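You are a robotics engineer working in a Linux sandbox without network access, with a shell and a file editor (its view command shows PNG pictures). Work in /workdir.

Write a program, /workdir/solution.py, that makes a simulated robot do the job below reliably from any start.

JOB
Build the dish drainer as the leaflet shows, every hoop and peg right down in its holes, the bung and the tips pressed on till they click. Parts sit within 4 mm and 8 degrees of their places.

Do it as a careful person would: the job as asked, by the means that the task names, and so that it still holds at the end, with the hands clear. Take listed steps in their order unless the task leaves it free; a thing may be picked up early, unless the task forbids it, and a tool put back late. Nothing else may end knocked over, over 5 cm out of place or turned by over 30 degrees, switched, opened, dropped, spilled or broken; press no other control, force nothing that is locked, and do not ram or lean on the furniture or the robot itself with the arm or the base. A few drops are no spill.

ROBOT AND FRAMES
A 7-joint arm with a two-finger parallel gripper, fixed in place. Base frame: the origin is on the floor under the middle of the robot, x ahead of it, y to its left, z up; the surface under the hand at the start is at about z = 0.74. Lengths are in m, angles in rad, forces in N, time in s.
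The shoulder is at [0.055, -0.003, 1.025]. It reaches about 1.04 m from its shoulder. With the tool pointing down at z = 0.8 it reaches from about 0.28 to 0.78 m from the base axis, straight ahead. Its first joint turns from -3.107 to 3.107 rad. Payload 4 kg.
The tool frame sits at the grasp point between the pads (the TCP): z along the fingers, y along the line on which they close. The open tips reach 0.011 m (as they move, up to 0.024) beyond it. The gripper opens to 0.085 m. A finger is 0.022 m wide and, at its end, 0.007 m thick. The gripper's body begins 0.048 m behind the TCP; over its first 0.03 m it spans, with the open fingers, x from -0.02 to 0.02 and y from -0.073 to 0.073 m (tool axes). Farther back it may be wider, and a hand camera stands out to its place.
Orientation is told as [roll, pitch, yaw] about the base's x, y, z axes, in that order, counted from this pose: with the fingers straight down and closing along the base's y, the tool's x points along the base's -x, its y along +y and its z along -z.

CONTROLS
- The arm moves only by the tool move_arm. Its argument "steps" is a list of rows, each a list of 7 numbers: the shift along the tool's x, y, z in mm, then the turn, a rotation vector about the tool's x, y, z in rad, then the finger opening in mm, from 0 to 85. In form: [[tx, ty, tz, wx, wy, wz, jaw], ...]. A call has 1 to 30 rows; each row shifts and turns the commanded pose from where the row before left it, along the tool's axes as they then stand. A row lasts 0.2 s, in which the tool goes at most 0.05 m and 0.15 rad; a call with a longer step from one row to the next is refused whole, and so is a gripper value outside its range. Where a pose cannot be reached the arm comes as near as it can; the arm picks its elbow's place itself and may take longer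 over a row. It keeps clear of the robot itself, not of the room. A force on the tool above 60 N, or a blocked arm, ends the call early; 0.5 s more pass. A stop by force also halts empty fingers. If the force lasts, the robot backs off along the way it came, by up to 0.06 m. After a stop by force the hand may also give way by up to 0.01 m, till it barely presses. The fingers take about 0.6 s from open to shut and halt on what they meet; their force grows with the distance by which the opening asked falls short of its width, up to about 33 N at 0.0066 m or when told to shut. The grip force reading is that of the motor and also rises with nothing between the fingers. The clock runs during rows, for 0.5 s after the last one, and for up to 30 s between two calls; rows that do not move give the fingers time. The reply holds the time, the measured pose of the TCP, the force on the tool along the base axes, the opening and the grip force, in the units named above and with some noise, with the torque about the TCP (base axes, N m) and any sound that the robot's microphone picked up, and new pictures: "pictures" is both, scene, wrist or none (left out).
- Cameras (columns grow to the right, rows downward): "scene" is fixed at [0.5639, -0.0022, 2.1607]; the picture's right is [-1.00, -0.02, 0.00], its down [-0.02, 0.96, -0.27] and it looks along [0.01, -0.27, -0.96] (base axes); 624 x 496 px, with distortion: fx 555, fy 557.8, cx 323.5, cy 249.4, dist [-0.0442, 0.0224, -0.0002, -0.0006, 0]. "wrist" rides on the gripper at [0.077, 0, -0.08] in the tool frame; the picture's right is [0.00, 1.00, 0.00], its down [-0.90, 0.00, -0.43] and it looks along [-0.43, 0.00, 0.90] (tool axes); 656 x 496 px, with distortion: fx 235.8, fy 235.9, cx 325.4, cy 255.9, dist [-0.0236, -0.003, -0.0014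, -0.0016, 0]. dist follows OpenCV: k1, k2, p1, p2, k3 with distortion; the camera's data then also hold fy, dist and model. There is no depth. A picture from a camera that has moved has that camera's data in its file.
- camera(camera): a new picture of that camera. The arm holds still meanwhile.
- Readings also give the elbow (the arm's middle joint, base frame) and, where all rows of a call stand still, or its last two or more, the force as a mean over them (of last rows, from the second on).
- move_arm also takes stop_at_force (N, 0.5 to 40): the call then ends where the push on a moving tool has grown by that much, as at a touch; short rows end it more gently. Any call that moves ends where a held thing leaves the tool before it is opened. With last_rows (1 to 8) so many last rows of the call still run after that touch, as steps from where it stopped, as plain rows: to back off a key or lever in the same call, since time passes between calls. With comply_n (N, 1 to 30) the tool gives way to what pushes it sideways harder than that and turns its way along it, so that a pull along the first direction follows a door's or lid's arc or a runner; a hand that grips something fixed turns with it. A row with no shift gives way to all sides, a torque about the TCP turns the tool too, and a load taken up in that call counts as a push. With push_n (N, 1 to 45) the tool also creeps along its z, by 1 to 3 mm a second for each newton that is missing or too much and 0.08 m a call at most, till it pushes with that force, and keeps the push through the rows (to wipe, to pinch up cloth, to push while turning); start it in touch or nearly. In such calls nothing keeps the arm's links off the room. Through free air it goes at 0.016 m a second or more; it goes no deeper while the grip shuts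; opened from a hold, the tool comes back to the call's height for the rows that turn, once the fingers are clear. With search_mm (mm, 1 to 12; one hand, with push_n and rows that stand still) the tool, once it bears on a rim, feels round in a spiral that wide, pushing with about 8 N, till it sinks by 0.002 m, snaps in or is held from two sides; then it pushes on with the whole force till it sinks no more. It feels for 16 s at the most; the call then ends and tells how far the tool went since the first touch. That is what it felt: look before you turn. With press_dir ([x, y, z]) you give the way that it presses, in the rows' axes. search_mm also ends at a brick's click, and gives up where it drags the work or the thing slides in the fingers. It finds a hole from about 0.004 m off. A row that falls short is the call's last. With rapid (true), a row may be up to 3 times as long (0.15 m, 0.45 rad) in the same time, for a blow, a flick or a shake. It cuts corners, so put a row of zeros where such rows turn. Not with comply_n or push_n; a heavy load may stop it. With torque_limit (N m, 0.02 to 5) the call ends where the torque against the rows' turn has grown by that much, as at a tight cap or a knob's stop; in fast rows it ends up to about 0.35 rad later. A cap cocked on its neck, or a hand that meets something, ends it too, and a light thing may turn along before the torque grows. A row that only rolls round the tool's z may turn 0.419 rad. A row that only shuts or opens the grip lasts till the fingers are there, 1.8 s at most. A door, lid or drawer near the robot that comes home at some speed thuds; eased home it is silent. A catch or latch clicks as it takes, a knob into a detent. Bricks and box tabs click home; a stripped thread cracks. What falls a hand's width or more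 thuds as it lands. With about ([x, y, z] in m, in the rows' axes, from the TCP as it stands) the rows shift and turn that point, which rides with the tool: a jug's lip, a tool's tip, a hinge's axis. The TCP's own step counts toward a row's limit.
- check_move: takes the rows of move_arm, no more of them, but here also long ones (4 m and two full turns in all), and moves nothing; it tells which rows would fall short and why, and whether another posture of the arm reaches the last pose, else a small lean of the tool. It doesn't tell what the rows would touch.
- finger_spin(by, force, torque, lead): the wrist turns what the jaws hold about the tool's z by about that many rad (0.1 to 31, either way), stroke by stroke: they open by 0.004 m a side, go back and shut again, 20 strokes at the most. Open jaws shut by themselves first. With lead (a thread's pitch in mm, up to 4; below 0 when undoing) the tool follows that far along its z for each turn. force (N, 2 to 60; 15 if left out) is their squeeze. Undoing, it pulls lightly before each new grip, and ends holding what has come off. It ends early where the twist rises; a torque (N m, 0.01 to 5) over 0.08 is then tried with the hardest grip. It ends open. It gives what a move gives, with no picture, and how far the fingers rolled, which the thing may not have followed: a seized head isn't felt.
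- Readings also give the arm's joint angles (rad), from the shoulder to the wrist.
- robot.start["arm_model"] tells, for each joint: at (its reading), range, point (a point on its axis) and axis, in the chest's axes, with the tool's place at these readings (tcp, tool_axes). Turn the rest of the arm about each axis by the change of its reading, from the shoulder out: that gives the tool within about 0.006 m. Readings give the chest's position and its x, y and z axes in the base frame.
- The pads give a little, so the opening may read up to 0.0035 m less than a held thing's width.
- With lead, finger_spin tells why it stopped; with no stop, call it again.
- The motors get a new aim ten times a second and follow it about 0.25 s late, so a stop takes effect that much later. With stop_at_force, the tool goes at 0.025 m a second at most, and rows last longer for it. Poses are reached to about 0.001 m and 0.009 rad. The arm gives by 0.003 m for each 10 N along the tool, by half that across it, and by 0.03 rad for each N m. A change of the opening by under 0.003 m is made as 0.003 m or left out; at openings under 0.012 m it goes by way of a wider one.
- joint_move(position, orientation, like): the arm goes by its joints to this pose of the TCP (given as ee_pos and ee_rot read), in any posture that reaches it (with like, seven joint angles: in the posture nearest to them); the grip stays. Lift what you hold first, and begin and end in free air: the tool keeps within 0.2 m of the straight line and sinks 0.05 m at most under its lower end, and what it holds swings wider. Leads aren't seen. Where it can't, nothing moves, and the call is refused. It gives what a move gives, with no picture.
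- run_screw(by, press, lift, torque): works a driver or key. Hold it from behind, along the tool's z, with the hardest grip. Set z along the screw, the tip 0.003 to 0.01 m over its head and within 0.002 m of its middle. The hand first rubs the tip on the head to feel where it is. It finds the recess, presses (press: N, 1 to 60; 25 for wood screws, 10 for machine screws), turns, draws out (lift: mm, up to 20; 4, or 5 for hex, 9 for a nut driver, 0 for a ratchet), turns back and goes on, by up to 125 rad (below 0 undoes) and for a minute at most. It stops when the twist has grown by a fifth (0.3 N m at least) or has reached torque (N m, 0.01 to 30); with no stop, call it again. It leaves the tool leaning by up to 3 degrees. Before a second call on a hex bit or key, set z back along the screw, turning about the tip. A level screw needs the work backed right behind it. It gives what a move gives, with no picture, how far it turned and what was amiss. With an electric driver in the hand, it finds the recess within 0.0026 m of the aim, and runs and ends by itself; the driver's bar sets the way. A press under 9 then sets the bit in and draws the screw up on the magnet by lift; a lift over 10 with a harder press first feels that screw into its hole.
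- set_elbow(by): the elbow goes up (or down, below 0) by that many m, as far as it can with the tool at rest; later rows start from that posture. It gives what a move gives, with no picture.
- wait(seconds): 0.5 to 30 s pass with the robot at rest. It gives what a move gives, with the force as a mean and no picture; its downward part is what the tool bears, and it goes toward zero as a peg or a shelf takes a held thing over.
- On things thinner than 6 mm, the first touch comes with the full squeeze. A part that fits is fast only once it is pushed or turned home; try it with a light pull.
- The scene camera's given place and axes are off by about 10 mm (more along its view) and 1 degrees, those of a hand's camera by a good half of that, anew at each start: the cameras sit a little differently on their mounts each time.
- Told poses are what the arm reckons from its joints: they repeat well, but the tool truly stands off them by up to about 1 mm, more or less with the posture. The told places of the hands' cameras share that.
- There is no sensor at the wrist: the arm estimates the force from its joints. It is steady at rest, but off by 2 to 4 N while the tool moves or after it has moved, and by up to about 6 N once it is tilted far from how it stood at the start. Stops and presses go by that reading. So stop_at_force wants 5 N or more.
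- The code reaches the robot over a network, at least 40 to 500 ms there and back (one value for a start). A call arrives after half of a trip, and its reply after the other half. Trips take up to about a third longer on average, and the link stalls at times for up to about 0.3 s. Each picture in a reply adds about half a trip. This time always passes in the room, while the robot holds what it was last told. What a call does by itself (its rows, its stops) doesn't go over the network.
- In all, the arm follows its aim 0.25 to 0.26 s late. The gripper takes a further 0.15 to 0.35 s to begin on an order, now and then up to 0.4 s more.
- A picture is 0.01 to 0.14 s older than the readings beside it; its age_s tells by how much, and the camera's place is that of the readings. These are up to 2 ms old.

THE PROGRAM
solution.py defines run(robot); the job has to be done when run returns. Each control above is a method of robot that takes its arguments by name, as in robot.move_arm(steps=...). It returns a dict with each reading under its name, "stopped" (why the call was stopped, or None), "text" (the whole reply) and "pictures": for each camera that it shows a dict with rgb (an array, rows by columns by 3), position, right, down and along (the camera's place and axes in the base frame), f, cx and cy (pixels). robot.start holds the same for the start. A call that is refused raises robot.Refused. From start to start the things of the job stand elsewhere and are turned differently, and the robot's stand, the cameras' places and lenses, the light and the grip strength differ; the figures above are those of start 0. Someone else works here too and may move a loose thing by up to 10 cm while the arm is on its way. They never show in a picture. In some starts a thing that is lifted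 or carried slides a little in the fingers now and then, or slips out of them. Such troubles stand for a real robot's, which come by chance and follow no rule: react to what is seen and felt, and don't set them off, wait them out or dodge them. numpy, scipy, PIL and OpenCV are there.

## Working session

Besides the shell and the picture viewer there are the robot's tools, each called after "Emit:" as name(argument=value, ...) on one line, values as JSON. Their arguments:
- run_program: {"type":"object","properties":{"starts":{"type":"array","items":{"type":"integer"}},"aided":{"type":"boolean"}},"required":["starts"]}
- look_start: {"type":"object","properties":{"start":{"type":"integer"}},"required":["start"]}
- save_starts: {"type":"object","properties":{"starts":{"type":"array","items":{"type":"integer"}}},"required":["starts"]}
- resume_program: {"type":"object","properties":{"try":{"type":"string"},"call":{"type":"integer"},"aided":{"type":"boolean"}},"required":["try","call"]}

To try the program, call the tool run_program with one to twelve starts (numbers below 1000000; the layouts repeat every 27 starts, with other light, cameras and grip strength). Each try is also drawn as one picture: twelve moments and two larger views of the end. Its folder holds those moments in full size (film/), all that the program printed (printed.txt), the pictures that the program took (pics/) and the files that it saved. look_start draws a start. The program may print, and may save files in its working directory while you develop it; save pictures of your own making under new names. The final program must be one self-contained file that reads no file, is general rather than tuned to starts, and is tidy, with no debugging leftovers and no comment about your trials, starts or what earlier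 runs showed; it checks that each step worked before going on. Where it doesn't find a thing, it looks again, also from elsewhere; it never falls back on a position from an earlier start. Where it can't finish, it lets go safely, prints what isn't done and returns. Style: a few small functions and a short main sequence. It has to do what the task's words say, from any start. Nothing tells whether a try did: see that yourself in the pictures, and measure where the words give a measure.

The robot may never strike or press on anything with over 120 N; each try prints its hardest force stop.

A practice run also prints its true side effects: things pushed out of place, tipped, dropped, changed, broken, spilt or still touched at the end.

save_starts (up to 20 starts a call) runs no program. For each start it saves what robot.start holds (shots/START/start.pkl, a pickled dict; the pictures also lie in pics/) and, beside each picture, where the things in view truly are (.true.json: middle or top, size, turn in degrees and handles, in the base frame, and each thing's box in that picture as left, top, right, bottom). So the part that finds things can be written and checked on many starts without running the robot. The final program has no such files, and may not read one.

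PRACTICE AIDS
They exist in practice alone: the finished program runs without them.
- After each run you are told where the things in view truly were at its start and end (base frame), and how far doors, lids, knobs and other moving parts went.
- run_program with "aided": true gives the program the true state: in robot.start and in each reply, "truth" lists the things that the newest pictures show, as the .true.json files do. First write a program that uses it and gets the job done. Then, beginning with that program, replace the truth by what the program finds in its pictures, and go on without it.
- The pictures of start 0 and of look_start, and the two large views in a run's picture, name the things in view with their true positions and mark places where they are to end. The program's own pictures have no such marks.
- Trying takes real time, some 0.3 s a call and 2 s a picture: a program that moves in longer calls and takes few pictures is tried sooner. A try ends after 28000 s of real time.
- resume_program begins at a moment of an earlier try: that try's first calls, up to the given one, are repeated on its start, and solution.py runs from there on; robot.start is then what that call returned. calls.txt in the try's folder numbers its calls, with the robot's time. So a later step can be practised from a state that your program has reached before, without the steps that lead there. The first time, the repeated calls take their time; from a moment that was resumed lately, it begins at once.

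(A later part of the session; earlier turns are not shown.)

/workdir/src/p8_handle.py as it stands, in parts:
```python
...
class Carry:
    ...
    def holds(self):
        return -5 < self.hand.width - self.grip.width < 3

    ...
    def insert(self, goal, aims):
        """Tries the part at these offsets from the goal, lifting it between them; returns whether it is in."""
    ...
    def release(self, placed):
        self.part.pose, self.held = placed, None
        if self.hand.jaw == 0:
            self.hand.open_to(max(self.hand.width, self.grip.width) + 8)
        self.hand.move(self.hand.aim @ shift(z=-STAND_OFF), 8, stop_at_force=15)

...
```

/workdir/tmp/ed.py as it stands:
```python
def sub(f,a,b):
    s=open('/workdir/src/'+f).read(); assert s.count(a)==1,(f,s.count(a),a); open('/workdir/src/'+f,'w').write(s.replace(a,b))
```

```bash
cd /workdir; cat src/p8_handle.py src/p9_run.py; cat src/dev_base.py src/dev_run.py src/dev_cfg.txt src/build.py
```

```text
# ---------------------------------------------------------------- handling

FREE_SPOTS = [(x, -170, BOARD) for x in range(-180, 400, 60)] + [(-70, -30, 0), (20, -40, 0)]
DROP = 2
# How a part may sit in the hand: its move since the grip, the spread and reaches of the fit, and the doubt.
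HOLDS = [(shift(), (0.5, 0.3, 0.3, 1, 1, 0.5), (4, 3, 2, 2), 0),
         (shift(), (2, 0.3, 3, 1, 1, 0.5), (12, 8, 5, 3, 2, 2), 0.12),
         (shift(), (2, 0.3, 3, 2, 6, 0.5), (12, 8, 5, 3, 2, 2), 0.22)]
SLIDES = [(shift(x, 0, z) @ turn(x=roll), (2, 0.3, 3, 1, 1.5, 0.5), (5, 3, 2, 2), 0.03)
          for x, z, roll in itertools.product((-5, 0, 5), (-6, 0, 6), (-1.5, 0, 1.5))]
AIMS = sorted(((3 * a + 1.5 * b, 2.6 * b) for a in range(-2, 3) for b in range(-2, 3) if abs(a + b) <= 2), key=norm)


def resting_places(room, tray, part):
    """Poses, not used before, in which the part could be let go just over a free spot."""
    kind = part.kind
    places = [tray @ shift(*spot) @ turn(z=spin) @ shift(z=DROP) @ rest
              for spot in FREE_SPOTS for rest in kind.rests[:2] for spin in kind.headings(rest, 45)]
    return [place for place in places if box_gap(kind.boxes, (inv(place) @ room.points).T) > MARGIN
            and not any(np.allclose(place, used) for used in part.set_downs)]


def plan(bench, part):
    """The first carry of the shortest way to the seat: (grip, its start, its goal, whether that is the seat)."""
    room, kind = bench.room(part), part.kind
    here, seat = Station(room, kind, part.pose), Station(room, kind, bench.seat_of(part))
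    goals, stages = [seat], [Station(room, kind, place) for place in resting_places(room, bench.tray, part)]
    while goals:
        _, grip, goal = here.best_carry(goals)
        if grip:
            return grip, here, goal, goal is seat
        if all(here.rate(other)[0] == UNFIT for other in kind.grips):
            break
        for stage in stages:
            stage.onward = Station(room, kind, shift(z=-DROP - 0.5) @ stage.likes[0]).best_carry(goals)[0]
        goals = sorted((stage for stage in stages if stage.onward > UNFIT / 2), key=lambda stage: -stage.onward)[:12]
        stages = [stage for stage in stages if stage not in goals]
    raise Trouble('there is no way to grip it')


def refit(bench, part, view):
    """Corrects a resting part's pose from one picture; returns whether it is there."""
    kind = part.kind
    pivot = part.pose if kind.play else shift(*apply(part.pose, kind.middle))
    spread = (1.3, 1.3, 0.3, *(kind.play or (0.5, 0.5)), 1)
    seen, support = fit(kind, part.pose, pivot, spread, [view], bench.solids(part), (6, 4, 2.5, 2, 2))
    part.pose = seen if support > 0.25 else part.pose
    return support > 0.25


def in_place(bench, part, views):
    """Whether the part is seen at its pose, in these views or else from close by."""
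    def shown(views):
        pivot = shift(*apply(part.pose, part.kind.middle))
        seen, support = fit(part.kind, part.pose, pivot, (2, 2, 1.5, 2, 2, 2), views, bench.solids(part))
        error = inv(pivot) @ seen @ inv(part.pose) @ pivot
        log('placed', desc(error, np.eye(4)), support)
        return support > 0.35 and norm(error[:3, 3]) < 4 and lean(error) < 8

    return shown(views) or shown(bench.look_closely(part))


def sight_seat(bench, part, view):
    """The seat as it is seen from the present posture. If the tray has slid, all that stands in it follows."""
    if part.base is not None:
        refit(bench, part.base, view)
        return bench.seat_of(part)
    tray, seat = bench.slide @ bench.tray, bench.seat_of(part)
    numbers, points = seen_holes(view, tray)
    weights = np.exp(-(norm(points - seat[:3, 3], axis=1) / 80) ** 2)
    error = shift(*weights @ (points - hole_points(tray)[numbers]) / (weights.sum() + 0.2))
    log('seat error', error[:2, 3], len(numbers), round(weights.sum(), 1))
    if norm(error[:3, 3]) > 2.5:
        bench.slide = error @ bench.slide
        for other in bench.parts:
            other.pose = error @ other.pose if other.done else other.pose
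    return error @ seat


class Carry:
    """A part on its way, from the grip to the release. Its pose in the tool's frame: `gripped` at first, `held` now."""

    def __init__(self, bench, part, grip):
        self.bench, self.hand, self.part, self.grip = bench, bench.hand, part, grip
        self.gripped, self.held, self.support = None, None, 0

    def take(self, start):
        """Grips the part and lifts it clear."""
        hand, part, grip = self.hand, self.part, self.grip
        _, part.pose, opening = start.rate(grip)
        self.bench.travel(part.pose @ grip.tool @ shift(z=-STAND_OFF), opening=opening)
        if not refit(self.bench, part, hand.look()):
            raise Trouble('it is no longer there')
        tool = part.pose @ grip.tool
        hand.move(tool @ shift(z=-STAND_OFF))
        if hand.move(tool, 4, stop_at_force=9):
            raise Trouble('the fingers met something')
        x, _, z = (inv(hand.pose) @ tool)[:3, 3]
        hand.open_to(0)
        if not self.holds():
            raise Trouble('the fingers missed it')
        self.held = self.gripped = shift(x, 0, z) @ inv(grip.tool)
        if hand.move(shift(z=self.lift()) @ hand.aim, 4, stop_at_force=15):
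            raise Trouble('it did not come up')

    def lift(self):
        return 25 if self.part.rack is None else 50

    def holds(self):
        return -5 < self.hand.width - self.grip.width < 3

    def measure(self, views, holds):
        """Finds how the part sits in the hand; returns whether that is as it was gripped."""
        pivot, solids = shift(*self.grip.spot), self.bench.solids(self.part)
        fits = [(*fit(self.part.kind, pivot @ move @ inv(pivot) @ self.gripped, pivot, spread, views, solids,
                      reaches, True), doubt) for move, spread, reaches, doubt in holds]
        self.held, self.support, doubt = max(fits, key=lambda found: found[1] - found[2])
        log('held', self.held[:3, 3] - self.gripped[:3, 3], np.degrees(rotvec(self.held @ inv(self.gripped))), round(self.support, 2), doubt)
        return doubt == 0 and self.support > 0.35

    def show(self, placed, thorough=False):
        """Carries the part next to that pose and measures it there, from more sides if in doubt; returns a picture."""
        views = []
        for tool in self.poses_round(placed @ inv(self.gripped)):
            self.bench.travel(tool, self.part, self.gripped)
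            views.append(self.hand.look())
            if not thorough and len(views) == 1 and self.measure(views, HOLDS):
                return views[0]
        self.measure(views, HOLDS + SLIDES)
        if not self.holds() or self.support < 0.2:
            raise Trouble('it does not sit right in the hand')
        return views[0]

    def poses_round(self, tool):
        """Up to three clear poses near `tool`; in the first, if there is room, the part does not hide its seat."""
        room, boxes, (x, y) = self.bench.room(self.part), hand_boxes(self.hand.width), tool[:2, 1]

        def gap(other):
            return min(room.gap(other, boxes), room.gap(other @ self.gripped, self.part.kind.boxes))

        def moved(along, side, up):
            return shift(side * x - along * y, side * y + along * x, up) @ tool

        side = max((22, -22), key=lambda side: gap(moved(0, side, 0)) if wrist_joints(moved(0, side, 0)) else UNFIT)
        others = [moved(0, side, 0), moved(16, side / 2, 15), moved(-16, side / 2, 15), moved(0, -side, 0)]
        return [other for other in others if wrist_joints(other) and gap(other) > 5][:2] + [tool]

    def enters(self, goal):
        """Lowers the part as far as it goes without a click; returns whether its hole has caught it."""
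        hand, kind = self.hand, self.part.kind
        hand.move(shift(z=kind.snap - 7) @ goal @ inv(self.held), 3, stop_at_force=8)
        log('touch', desc(inv(goal) @ hand.pose @ self.held, np.eye(4)))
        height = (hand.pose @ self.held - goal)[2, 3]
        if height > kind.snap + 2 and (height < kind.caught or not kind.play) and self.holds():
            height = (hand.press(10) @ self.held - goal)[2, 3]
            log('pressed', [0, 0, round(float(height), 1)], 'lean')
        if not self.holds():
            raise Trouble('it slipped out')
        return height < kind.caught

    def insert(self, goal, aims):
        """Tries the part at these offsets from the goal, lifting it between them; returns whether it is in."""
        hand = self.hand
        for aim in aims:
            hover = shift(*aim, self.part.kind.entry + 12) @ goal @ inv(self.held)
            hand.move(hover, 10)
            if self.enters(shift(*aim) @ goal):
                return True
            hand.move(shift(z=(hover - hand.aim)[2, 3]) @ hand.aim, 4, stop_at_force=15)
        return False

    def put_in(self, goal):
        """Takes the part to its seat and sets it in, looking again and feeling farther round if it does not enter."""
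        bench, hand, part, kind = self.bench, self.hand, self.part, self.part.kind
        spin = inv(bench.seat_of(part)) @ goal
        for tries in (1, 7, 19):
            goal = sight_seat(bench, part, self.show(shift(z=kind.entry + 12) @ goal, tries > 1)) @ spin
            if self.insert(goal, AIMS[:tries]):
                if kind is BUNG and lean(self.held) > 145:
                    hand.press(24, inward=0.2)
                    log('pushed', desc(inv(goal) @ hand.pose @ self.held, np.eye(4)))
                return self.release(shift(z=kind.snap * (not hand.clicked)) @ bench.seat_of(part) @ spin)
        raise Trouble('it does not go in')

    def set_down(self, goal):
        self.show(shift(z=12) @ goal)
        self.hand.move(shift(z=12) @ goal @ inv(self.held), 10)
        self.lower(goal)

    def lower(self, goal):
        self.hand.move(shift(z=3) @ goal @ inv(self.held), 4, stop_at_force=8)
        self.hand.move(shift(z=-6) @ goal @ inv(self.held), 1, stop_at_force=5)
        self.release(self.hand.pose @ self.held)

    def release(self, placed):
        self.part.pose, self.held = placed, None
        if self.hand.jaw == 0:
            self.hand.open_to(max(self.hand.width, self.grip.width) + 8)
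        self.hand.move(self.hand.aim @ shift(z=-STAND_OFF), 8, stop_at_force=15)

    def break_off(self):
        """Puts the part back if it is still held, and draws the open hand away."""
        back = self.part.pose
        if self.held is None or not self.holds():
            return self.release(back)
        with contextlib.suppress(Trouble):
            self.bench.travel(shift(z=self.lift()) @ back @ inv(self.held), self.part, self.held)
            if self.part.kind.play and self.insert(back, AIMS):
                return self.release(back)
        self.lower(back)


def carry_on(bench, part):
    """Takes the part one carry nearer to its seat; returns whether it is in it."""
    grip, start, goal, seats = plan(bench, part)
    carry = Carry(bench, part, grip)
    try:
        carry.take(start)
        part.set_downs.append(goal.likes[0])
        (carry.put_in if seats else carry.set_down)(goal.rate(grip)[1])
    except Trouble:
        carry.break_off()
        raise
    return seats


def click_home(bench, part):
    """Presses the part down with the shut fingertips until it clicks."""
    hand, seat = bench.hand, Station(bench.room(part), part.kind, part.pose)
    pusher = max(part.kind.pushers, key=lambda grip: seat.rate(grip)[0])
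    if seat.rate(pusher)[0] == UNFIT:
        raise Trouble('there is no way to press it')
    tool = seat.rate(pusher)[1] @ pusher.tool
    bench.travel(shift(z=15) @ tool, opening=0)
    hand.move(shift(z=-10) @ tool, 3, stop_at_force=8)
    log('pusher touch', desc(inv(part.pose) @ hand.pose @ inv(tool) @ part.pose, np.eye(4)))
    for force in (27, 38):
        if not hand.clicked:
            hand.press(force, inward=0.2)
            log('pushed', desc(inv(part.pose) @ hand.pose @ inv(tool) @ part.pose, np.eye(4)))
    hand.move(shift(z=15) @ tool, 8)
    part.pose = shift(z=-part.kind.snap * hand.clicked) @ part.pose


def assemble(bench, part):
    """Gets one part into its seat, finding it anew after each set-down or mishap."""
    hand, mishaps = bench.hand, 0
    hand.clicked = False
    for _ in range(16):
        try:
            if part.rack is None:
                bench.locate(part)
            if not carry_on(bench, part):
                continue
            if not in_place(bench, part, [hand.look()]):
                raise Trouble('it is not seen in its seat')
            if part.kind is TIP and not hand.clicked:
                click_home(bench, part)
            part.done = not part.kind.snap
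        except Trouble as trouble:
            log('MISHAP', trouble)
            mishaps += 1
            if mishaps > 5:
                raise
        if part.done or (part.kind.snap and hand.clicked):
            part.done = True
            return
    raise Trouble('it does not come to its seat')


def inspect(bench):
    """Looks over the drainer from above, and takes back `done` from parts that are not in their seats."""
    log('=== PART 18 inspect')
    views = bench.look_from(bench.viewpoints(apply(bench.tray, HOLES * (1, 1, 4)), 3, (280, 330), pitches=(-25, -10)))
    for part in bench.parts:
        part.done = in_place(bench, part, views)


def run(robot):
    bench = Bench(robot)
    try:
        bench.find_tray()
        bench.survey()
        for part in bench.parts:
            assemble(bench, part)
        inspect(bench)
    except Trouble as trouble:
        print('Stopped:', trouble)
    missing = [part.kind.name for part in bench.parts if not part.done]
    print('Not done: ' + ', '.join(missing) if missing else 'The drainer is built.')
import pickle, time
np.set_printoptions(precision=1, suppress=True, linewidth=200)
LOG = open('log.txt', 'w')
STATE = {'n': 0, 'calls': 0, 'bench': None}
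def log(*a):
    print(f"[{STATE['calls']}]", *a, file=LOG, flush=True)
def desc(T, tray=None):
    if T is None: return 'None'
    tray = STATE['bench'].tray if tray is None else tray
    L = inv(tray) @ T if tray is not None else T
    return f"{np.round(L[:3,3],1)} lean {lean(L):.1f} dir {np.degrees(np.arctan2(L[1,2],L[0,2])):.0f} spin {np.degrees(np.arctan2(-L[0,1],L[1,1])):.1f}"
class Spy:
    def __init__(s, r): s.r = r; s.start = r.start; s.Refused = r.Refused
    def __getattr__(s, name):
        f = getattr(s.r, name)
        def call(**kw):
            out = f(**kw); STATE['calls'] += 1; STATE['last'] = out
            if name == 'camera': STATE['truth'] = out.get('truth')
            if name not in ('camera', 'wait') or 'heard' in out:
                known = ('time_s','ee_pos','ee_rot','ft_force','wrist_torque','gripper_width','grip_force','joint angles','elbow','chest ','joints allow','mean force')
                lines = [l for l in out['text'].split('\n') if not l.startswith(known)]
                b = STATE['bench']; p = np.multiply(out['ee_pos'], 1000)
                if b is not None and b.tray is not None: p = apply(inv(b.tray), p)
                log('  ', name, len(kw.get('steps', [])), {k: v for k, v in kw.items() if k not in ('steps', 'press_dir')} or '', 't', out['time_s'], p, 'F', out['ft_force'], 'w', round(out['gripper_width']*1000, 1), 'j', np.round(out['joint angles'], 1), lines or '')
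            return out
        return call
_look = Hand.look
def look(self):
    v = _look(self); STATE['n'] += 1; v.n = STATE['n']; b = STATE['bench']
    d = dict(v.__dict__); d['rgb'] = np.round(v.rgb * self.white).astype(np.uint8); d['white'] = self.white; d['mountc'] = self.mount
    d['tray'] = b.tray; d['parts'] = [(p.kind.name, p.pose, p.done) for p in b.parts]; d['truth'] = STATE['last'].get('truth')
    d['rgb'] = cv2.imencode('.png', d['rgb'])[1]
    pickle.dump(d, open(f"v{v.n:03d}.pkl", 'wb')); log('   look', v.n)
    return v
Hand.look = look
_identify = identify
def identify(kind, point, views, tray, solids):
    t = time.time(); out = _identify(kind, point, views, tray, solids)
    log('identify', kind.name, apply(inv(tray), point), [v.n for v in views], '->', desc(out[0]), round(out[1], 2), f'{time.time()-t:.1f}s'); return out
_init = Bench.__init__
def init(self, robot):
    STATE['bench'] = self; _init(self, Spy(robot))
Bench.__init__ = init
def dump(name='state'):
    b = STATE['bench']
    pickle.dump(dict(tray=b.tray, slide=b.slide, mount=b.hand.mount, white=b.hand.white, parts=[(p.pose, p.done) for p in b.parts], calls=STATE['calls']), open(name + '.pkl', 'wb'))

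_fit = fit
DEPTH = [0]
def fit(kind, prior, pivot, spread, views, solids, reaches=(6, 4, 2.5, 2), carried=False):
    out = _fit(kind, prior, pivot, spread, views, solids, reaches, carried)
    if not DEPTH[0] and spread[4] != 1.5:
        d = inv(pivot) @ out[0] @ inv(prior) @ pivot
        log('fit', kind.name, 'carried' if carried else desc(out[0]), [v.n for v in views], 'moved', d[:3, 3], np.degrees(rotvec(d)), 'support', round(out[1], 2))
        pickle.dump(dict(kind=kind.name, prior=prior, pivot=pivot, spread=spread, carried=carried, out=out, views=[v.n for v in views]), open(f"f{views[-1].n:03d}_{kind.name.replace(' ', '')}{'_c%d%d' % (spread[0], spread[4]) if carried else ''}.pkl", 'wb'))
    return out
_identify2 = identify
def identify(*a):
    DEPTH[0] += 1
    try: return _identify2(*a)
    finally: DEPTH[0] -= 1
_plan = plan
def plan(bench, part):
    t = time.time(); out = _plan(bench, part); g = out[0]
    a, b = out[1].rate(g), out[2].rate(g)
    log('PLAN', part.kind.name, ('seat' if out[3] else 'stage') + f"{lean(a[1] @ g.tool @ TOOL_DOWN):.0f}/{lean(b[1] @ g.tool @ TOOL_DOWN):.0f}", 'w', g.width, 'opening', a[2], 'spot', np.array(g.spot), 'pick', desc(a[1] @ g.tool @ TOOL_DOWN), '| put', desc(b[1] @ g.tool @ TOOL_DOWN), f'{time.time()-t:.1f}s')
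    return out
def logtruth(name=None):
    b = STATE['bench']; tr = b.hand.view.__dict__.get('truth')
    for t in STATE.get('truth') or []:
        if name is None or name in t['name']: log('   truth', t['name'], apply(inv(b.tray), np.multiply(t['centre'], 1000)), 'yaw', t.get('yaw'), 'tilt', t.get('tilt'), t.get('foot_top_z'))
import traceback, glob
RESUME = None
STOP = 99
exec(open('/workdir/src/dev_cfg.txt').read())
_assemble = assemble
def assemble(b, p):
    i = b.parts.index(p)
    if p.done: return
    if i >= STOP: raise Trouble('dev stop')
    dump(f's{i:02d}'); log('=== PART', i, p.kind.name)
    try: _assemble(b, p)
    except Exception as e:
        log('TROUBLE', e, traceback.format_exc()); b.hand.look(); dump(); raise
    logtruth(p.kind.name.split()[-1]); dump()
_find_tray, _survey = Bench.find_tray, Bench.survey
def find_tray(b):
    if not STATE.get('resumed'):
        _find_tray(b); log('tray', desc(b.tray, np.eye(4)), 'mount', b.hand.mount[:3,3], np.degrees(rotvec(b.hand.mount)), b.hand.white); return
    st = pickle.load(open(glob.glob(f'/workdir/runs/{RESUME[0]:03d}_start{RESUME[2]}')[0] + f'/s{RESUME[1]:02d}.pkl', 'rb'))
    b.tray, b.hand.mount, b.hand.white, b.hand.jaw = st['tray'], st['mount'], st['white'], round(b.hand.width)
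    b.slide = st.get('slide', b.slide)
    b.hand.view.mount(st['mount'])
    STATE['calls'] = st['calls'] + 1
    for p, (T, d) in zip(b.parts, st['parts']): p.pose, p.done = T, d
    STATE['skip'] = True
def survey(b):
    if not STATE.pop('skip', False): log('SURVEY'); _survey(b)
Bench.find_tray, Bench.survey = find_tray, survey
_run = run
def run(robot):
    if RESUME and robot.start['time_s'] > 0:
        STATE['resumed'] = True
        robot.start['pictures'] = robot.camera(camera='wrist')['pictures']
    try: _run(robot)
    except Exception as e:
        log('CRASH', traceback.format_exc()); print('CRASH', repr(e))
RESUME=None
import sys,glob,re
code=''.join(open(f).read() for f in sorted(glob.glob('/workdir/src/p[0-9]*.py')))
if __name__=='__main__':
    extra=''.join(open('/workdir/src/'+f).read() for f in sys.argv[1:])
    if not extra: code=re.sub(r'(?m)^ +log\(.*\n','',code)
    open('/workdir/solution.py','w').write(code.rstrip('\n')+'\n'+('\n\n'+extra if extra else ''))
```

```bash
cd /workdir; python3 src/build.py; cat tmp/lg.sh tmp/ev.sh tmp/odd.sh; cat tmp/lib.py; grep -n "^\[18[0-7]\]" runs/026_start44/log.txt | cut -c1-260
```

```text
#!/bin/bash
# lg.sh RUN [FROM_PART] [TO_PART] : short log
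r=${1%%.*}; s='*'; [[ $1 == *.* ]] && s=${1##*.}
f=$(ls -d /workdir/runs/$(printf %03d $r)_start$s)/log.txt
sed -n "/PART ${2:-0} /,/PART ${3:-99} /p" $f | grep -v '   look ' | grep -vE '(move_arm [0-9]+|set_elbow 0 .*)  ?t .*\] $' | sed -e "s/the force on the tool changed by as much as was asked; the commanded pose now lies on the row's line, as far along as the tool got/FORCE/" -e "s/ j \[[^]]*\]//" -e "s/'stop_at_force'/saf/" | cut -c1-${W:-260}
#!/bin/bash
# events of a run
bash /workdir/tmp/lg.sh $1 ${2:-0} ${3:-99} | awk '/=== PART/{printf "\n%s %s %s:", $4,$5,$6; next} /PLAN/{printf " <%s>", ($4=="hoop")?$5:$4; next} /pusher touch/{next} / touch /{sub(/.*touch /,""); sub(/ lean.*/,""); printf " t%s",$0; next} / searched /{sub(/.*searched /,""); sub(/ lean.*/,""); printf " SEARCH%s",$0; next} / pressed /{sub(/.*pressed /,""); sub(/ lean.*/,""); printf " p%s",$0; next} / pushed /{sub(/.*pushed /,""); sub(/ lean.*/,""); printf " P%s",$0; next} / placed /{sub(/.*placed /,""); n=$NF; sub(/ dir.*/,""); printf " =%s %.2f",$0,n; next} /heard/{match($0,/heard: [^]]*/); printf " (%s)", substr($0,RSTART+7,RLENGTH-8)} /TROUBLE|MISHAP|CRASH|SURVEY/{printf " %s",$0} /stopped/&&!/FORCE/&&!/search_mm/{match($0,/stopped.*/); printf " !!%s", substr($0,RSTART,60)}' | sed -e 's/  */ /g' -e 's/\[ /[/g' -e 's/ \]/]/g'; echo
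#!/bin/bash
# only the unusual parts of runs
r=$1; shift
for d in /workdir/runs/$(printf %03d $r)_start*; do s=${d##*start}; echo "-- $r.$s $(tail -1 $d/printed.txt)"; bash /workdir/tmp/ev.sh $r.$s | grep -E 'MISHAP|TROUBLE|CRASH|SURVEY|SEARCH|!!|thud|<.*<|P\[.*P\[|=[^=]* 0\.[0-4][0-9]' | cut -c1-${W:-420}; done
import sys,pickle,time,glob
sys.path.insert(0,'/workdir/src')
import build
exec(build.code)
np.set_printoptions(precision=2,suppress=True,linewidth=160)
def oldview(run,f,mount=np.eye(4),white=180):
    d=pickle.load(open(f'/workdir/runs/{run}/{f}.pkl','rb'))
    T=shift(*d['p']*1000);T[:3,:3]=d['R']
    return View(d['pic'],T,d['last']['gripper_width']*1000,mount,white)
def overlay(view,kind,T,solids=[],size=300,pad=12):
    pts,nr=outline(view,kind,T,solids); px=view.project(apply(T,kind.points))
    lo,hi=px.min(0)-pad,px.max(0)+pad; c=(lo+hi)/2; s=size/(hi-lo).max()
    M=np.array([[s,0,size/2-s*c[0]],[0,s,size/2-s*c[1]]])
    im=cv2.warpAffine(view.rgb,M,(size,size),flags=cv2.INTER_CUBIC)
    im=(255*np.clip(im*0.75,0,1)**0.75).astype(np.uint8)[...,::-1].copy()
    for q in view.project(apply(T,pts)): cv2.circle(im,tuple(np.round(M@np.r_[q,1]).astype(int).tolist()),1,(0,0,255),-1)
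    return im
def sheet(ims,cols,name='/workdir/tmp/a.png'):
    ims=list(ims)
    while len(ims)%cols: ims.append(ims[0]*0)
    cv2.imwrite(name,np.vstack([np.hstack(ims[i:i+cols]) for i in range(0,len(ims),cols)]))
def label(im,t):
    cv2.putText(im,t,(3,14),0,0.45,(0,255,255),1); return im
def desc(T,tray=np.eye(4)):
    L=inv(tray)@T; return f"{np.round(L[:3,3],1)} lean {lean(L):.1f} dir {np.degrees(np.arctan2(L[1,2],L[0,2])):.0f} spin {np.degrees(np.arctan2(-L[0,1],L[1,1])):.1f}"

def rundir(run):
    r,_,st=str(run).partition('.')
    return glob.glob(f'/workdir/runs/{int(r):03d}_start{st or "*"}')[0]
def load(run,n):
    d=pickle.load(open(f'{rundir(run)}/v{n:03d}.pkl','rb'))
    v=View.__new__(View); v.__dict__.update(d); v.raw=cv2.imdecode(d['rgb'],1); v.rgb=(v.raw/d['white']).astype(np.float32)
    if int(float(run))<=13:
        v.told=v.told.copy(); v.told[:3,3]=apply(v.tool,CAMERA_PLACE); v.mount(v.mountc)
    return v
def state(run): return pickle.load(open(f'{rundir(run)}/state.pkl','rb'))
def bench_of(v):
    b=Bench.__new__(Bench); b.slide=np.eye(4); b.tray=v.tray; b.parts=leaflet_steps()
    for p,(n,T,d) in zip(b.parts,v.parts): p.pose,p.done=T,d
    return b
def truth(v):
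    out=[]
    for t in (v.truth or []):
        out.append((t['name'],apply(inv(v.tray),np.multiply(t['centre'],1000)),t.get('yaw'),t.get('tilt'),t['size']))
    return out

def seat_of(b,p): return b.seat_of(p)
201:[180]    move_arm 1  t 376.5 [349.9  46.4 127.9] F [0.9, -0.8, 1.4] w 22.4 j [ 1.5 -1.1  2.2  0.9  0.7  1.5  0.1] 
202:[181]    move_arm 8 {'stop_at_force': 9} t 378.7 [348.7  46.1  95.4] F [0.3, -0.8, 1.1] w 22.4 j [ 1.5 -1.1  2.2  0.9  0.8  1.4  0.1] 
203:[182]    move_arm 1  t 379.9 [348.5  46.1  95.5] F [-1.0, -2.1, 2.2] w 8.1 j [ 1.5 -1.1  2.2  0.9  0.8  1.4  0.1] 
204:[183]    move_arm 13 {'stop_at_force': 15} t 383.1 [349.2  46.1 145.7] F [-0.7, -2.9, -1.0] w 8.1 j [ 1.6 -1.   2.2  0.8  0.7  1.5  0.2] 
205:[184]    set_elbow 0 {'by': 0.15} t 385.2 [349.1  46.4 145.7] F [-0.1, -2.0, 1.0] w 8.1 j [ 1.8 -0.9  2.9  0.8  0.2  1.4  0.4] ['out of reach, approached as far as the arm can: row 1']
206:[185]    move_arm 14  t 387.9 [156.2  59.4 206.1] F [0.1, -1.4, 0.5] w 0.0 j [ 1.9 -0.8  2.5  1.   0.4  1.5 -0.1] ['heard: thud', 'stopped in row 12: the held thing left the tool; the commanded pose is now the measured one']
207:[186]    move_arm 1  t 389.1 [156.2  59.5 206.2] F [-0.2, -2.3, -0.4] w 16.1 j [ 1.9 -0.8  2.5  1.   0.4  1.5 -0.1] 
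208:[187]    move_arm 4 {'stop_at_force': 15} t 391.0 [155.5  59.6 238.3] F [-0.6, -2.5, -1.3] w 16.1 j [ 1.9 -0.8  2.5  0.9  0.4  1.5 -0. ] 
209:[187] MISHAP stopped in row 12: the held thing left the tool; the commanded pose is now the measured one
210:[187] PLAN divider seat2/0 w 8 opening 22 spot [ 0.   0.  17.1] pick [348.8  46.4  96. ] lean 1.8 dir 0 spin -89.7 | put [115.   62.  103.1] lean 0.0 dir 90 spin -90.0 0.1s
```

```bash
cd /workdir; grep -l "left the tool\|slipped out\|did not come up\|does not sit" runs/*/log.txt; grep -H "left the tool" runs/*/log.txt | cut -c1-250; cat tmp/t56.py
```

```text
runs/017_start8/log.txt
runs/018_start8/log.txt
runs/026_start36/log.txt
runs/026_start43/log.txt
runs/026_start44/log.txt
runs/017_start8/log.txt:[296]    move_arm 13 {'stop_at_force': 15} t 637.2 [-370.5  -90.5  120.6] F [0.8, 2.5, -1.6] w 0.0 j [-0.   1.   0.1  0.8 -0.   1.4 -0.7] ['stopped in row 9: the held thing left the tool; the commanded pose is now the measured
runs/018_start8/log.txt:[208]    move_arm 13 {'stop_at_force': 15} t 471.5 [-211.1  -90.4  118.8] F [-0.1, 1.4, -0.2] w 0.0 j [-0.2  0.7  0.2  1.3 -0.1  1.1 -0.4] ['stopped in row 9: the held thing left the tool; the commanded pose is now the measure
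runs/026_start36/log.txt:[160]    move_arm 13 {'stop_at_force': 15} t 362.8 [-211.8  -90.7  125. ] F [-0.3, -0.8, 1.3] w 0.0 j [-0.1  0.6  0.2  1.5 -0.1  1.  -0.5] ['stopped in row 10: the held thing left the tool; the commanded pose is now the measu
runs/026_start43/log.txt:[219]    move_arm 13 {'stop_at_force': 15} t 409.4 [-371.1  -92.3  126.8] F [-3.4, 1.8, 0.3] w 0.0 j [-0.   0.9  0.2  1.  -0.2  1.3 -0.6] ['stopped in row 11: the held thing left the tool; the commanded pose is now the measur
runs/026_start44/log.txt:[185]    move_arm 14  t 387.9 [156.2  59.4 206.1] F [0.1, -1.4, 0.5] w 0.0 j [ 1.9 -0.8  2.5  1.   0.4  1.5 -0.1] ['heard: thud', 'stopped in row 12: the held thing left the tool; the commanded pose is now the measured one']
runs/026_start44/log.txt:[187] MISHAP stopped in row 12: the held thing left the tool; the commanded pose is now the measured one
from ov import *
run=sys.argv[1]; ims=[]
for n in sys.argv[2].split(','):
    v=load(run,int(n)); im=(255*np.clip(v.rgb*0.75,0,1)**0.75).astype(np.uint8)[...,::-1].copy()
    if len(sys.argv)>3:
        x0,y0,x1,y1=map(int,sys.argv[3].split(',')); im=cv2.resize(im[y0:y1,x0:x1],None,fx=600/(x1-x0),fy=600/(x1-x0),interpolation=cv2.INTER_CUBIC)
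    ims.append(label(im,n))
    for t in truth(v):
        if len(sys.argv)>4 and sys.argv[4] in t[0]: print(n,t)
    print(n,'tool',desc(v.tool@TOOL_DOWN,v.tray))
sheet(ims,min(3,len(ims)))
```

```bash
cd /workdir; cp -r src src_bak_028; cat tmp/ed.py; python3 - <<'E'
import sys; sys.path.insert(0,'tmp')
from ed import sub
sub('p8_handle.py',"if self.held is None or not self.holds():\n            return self.release(back)","if self.held is None or self.hand.width < 2:\n            return self.release(back)")
E
python3 src/build.py dev_base.py dev_run.py; grep -n "width < 2" solution.py
```

```text
def sub(f,a,b):
    s=open('/workdir/src/'+f).read(); assert s.count(a)==1,(f,s.count(a),a); open('/workdir/src/'+f,'w').write(s.replace(a,b))
1095:        if self.held is None or self.hand.width < 2:
```

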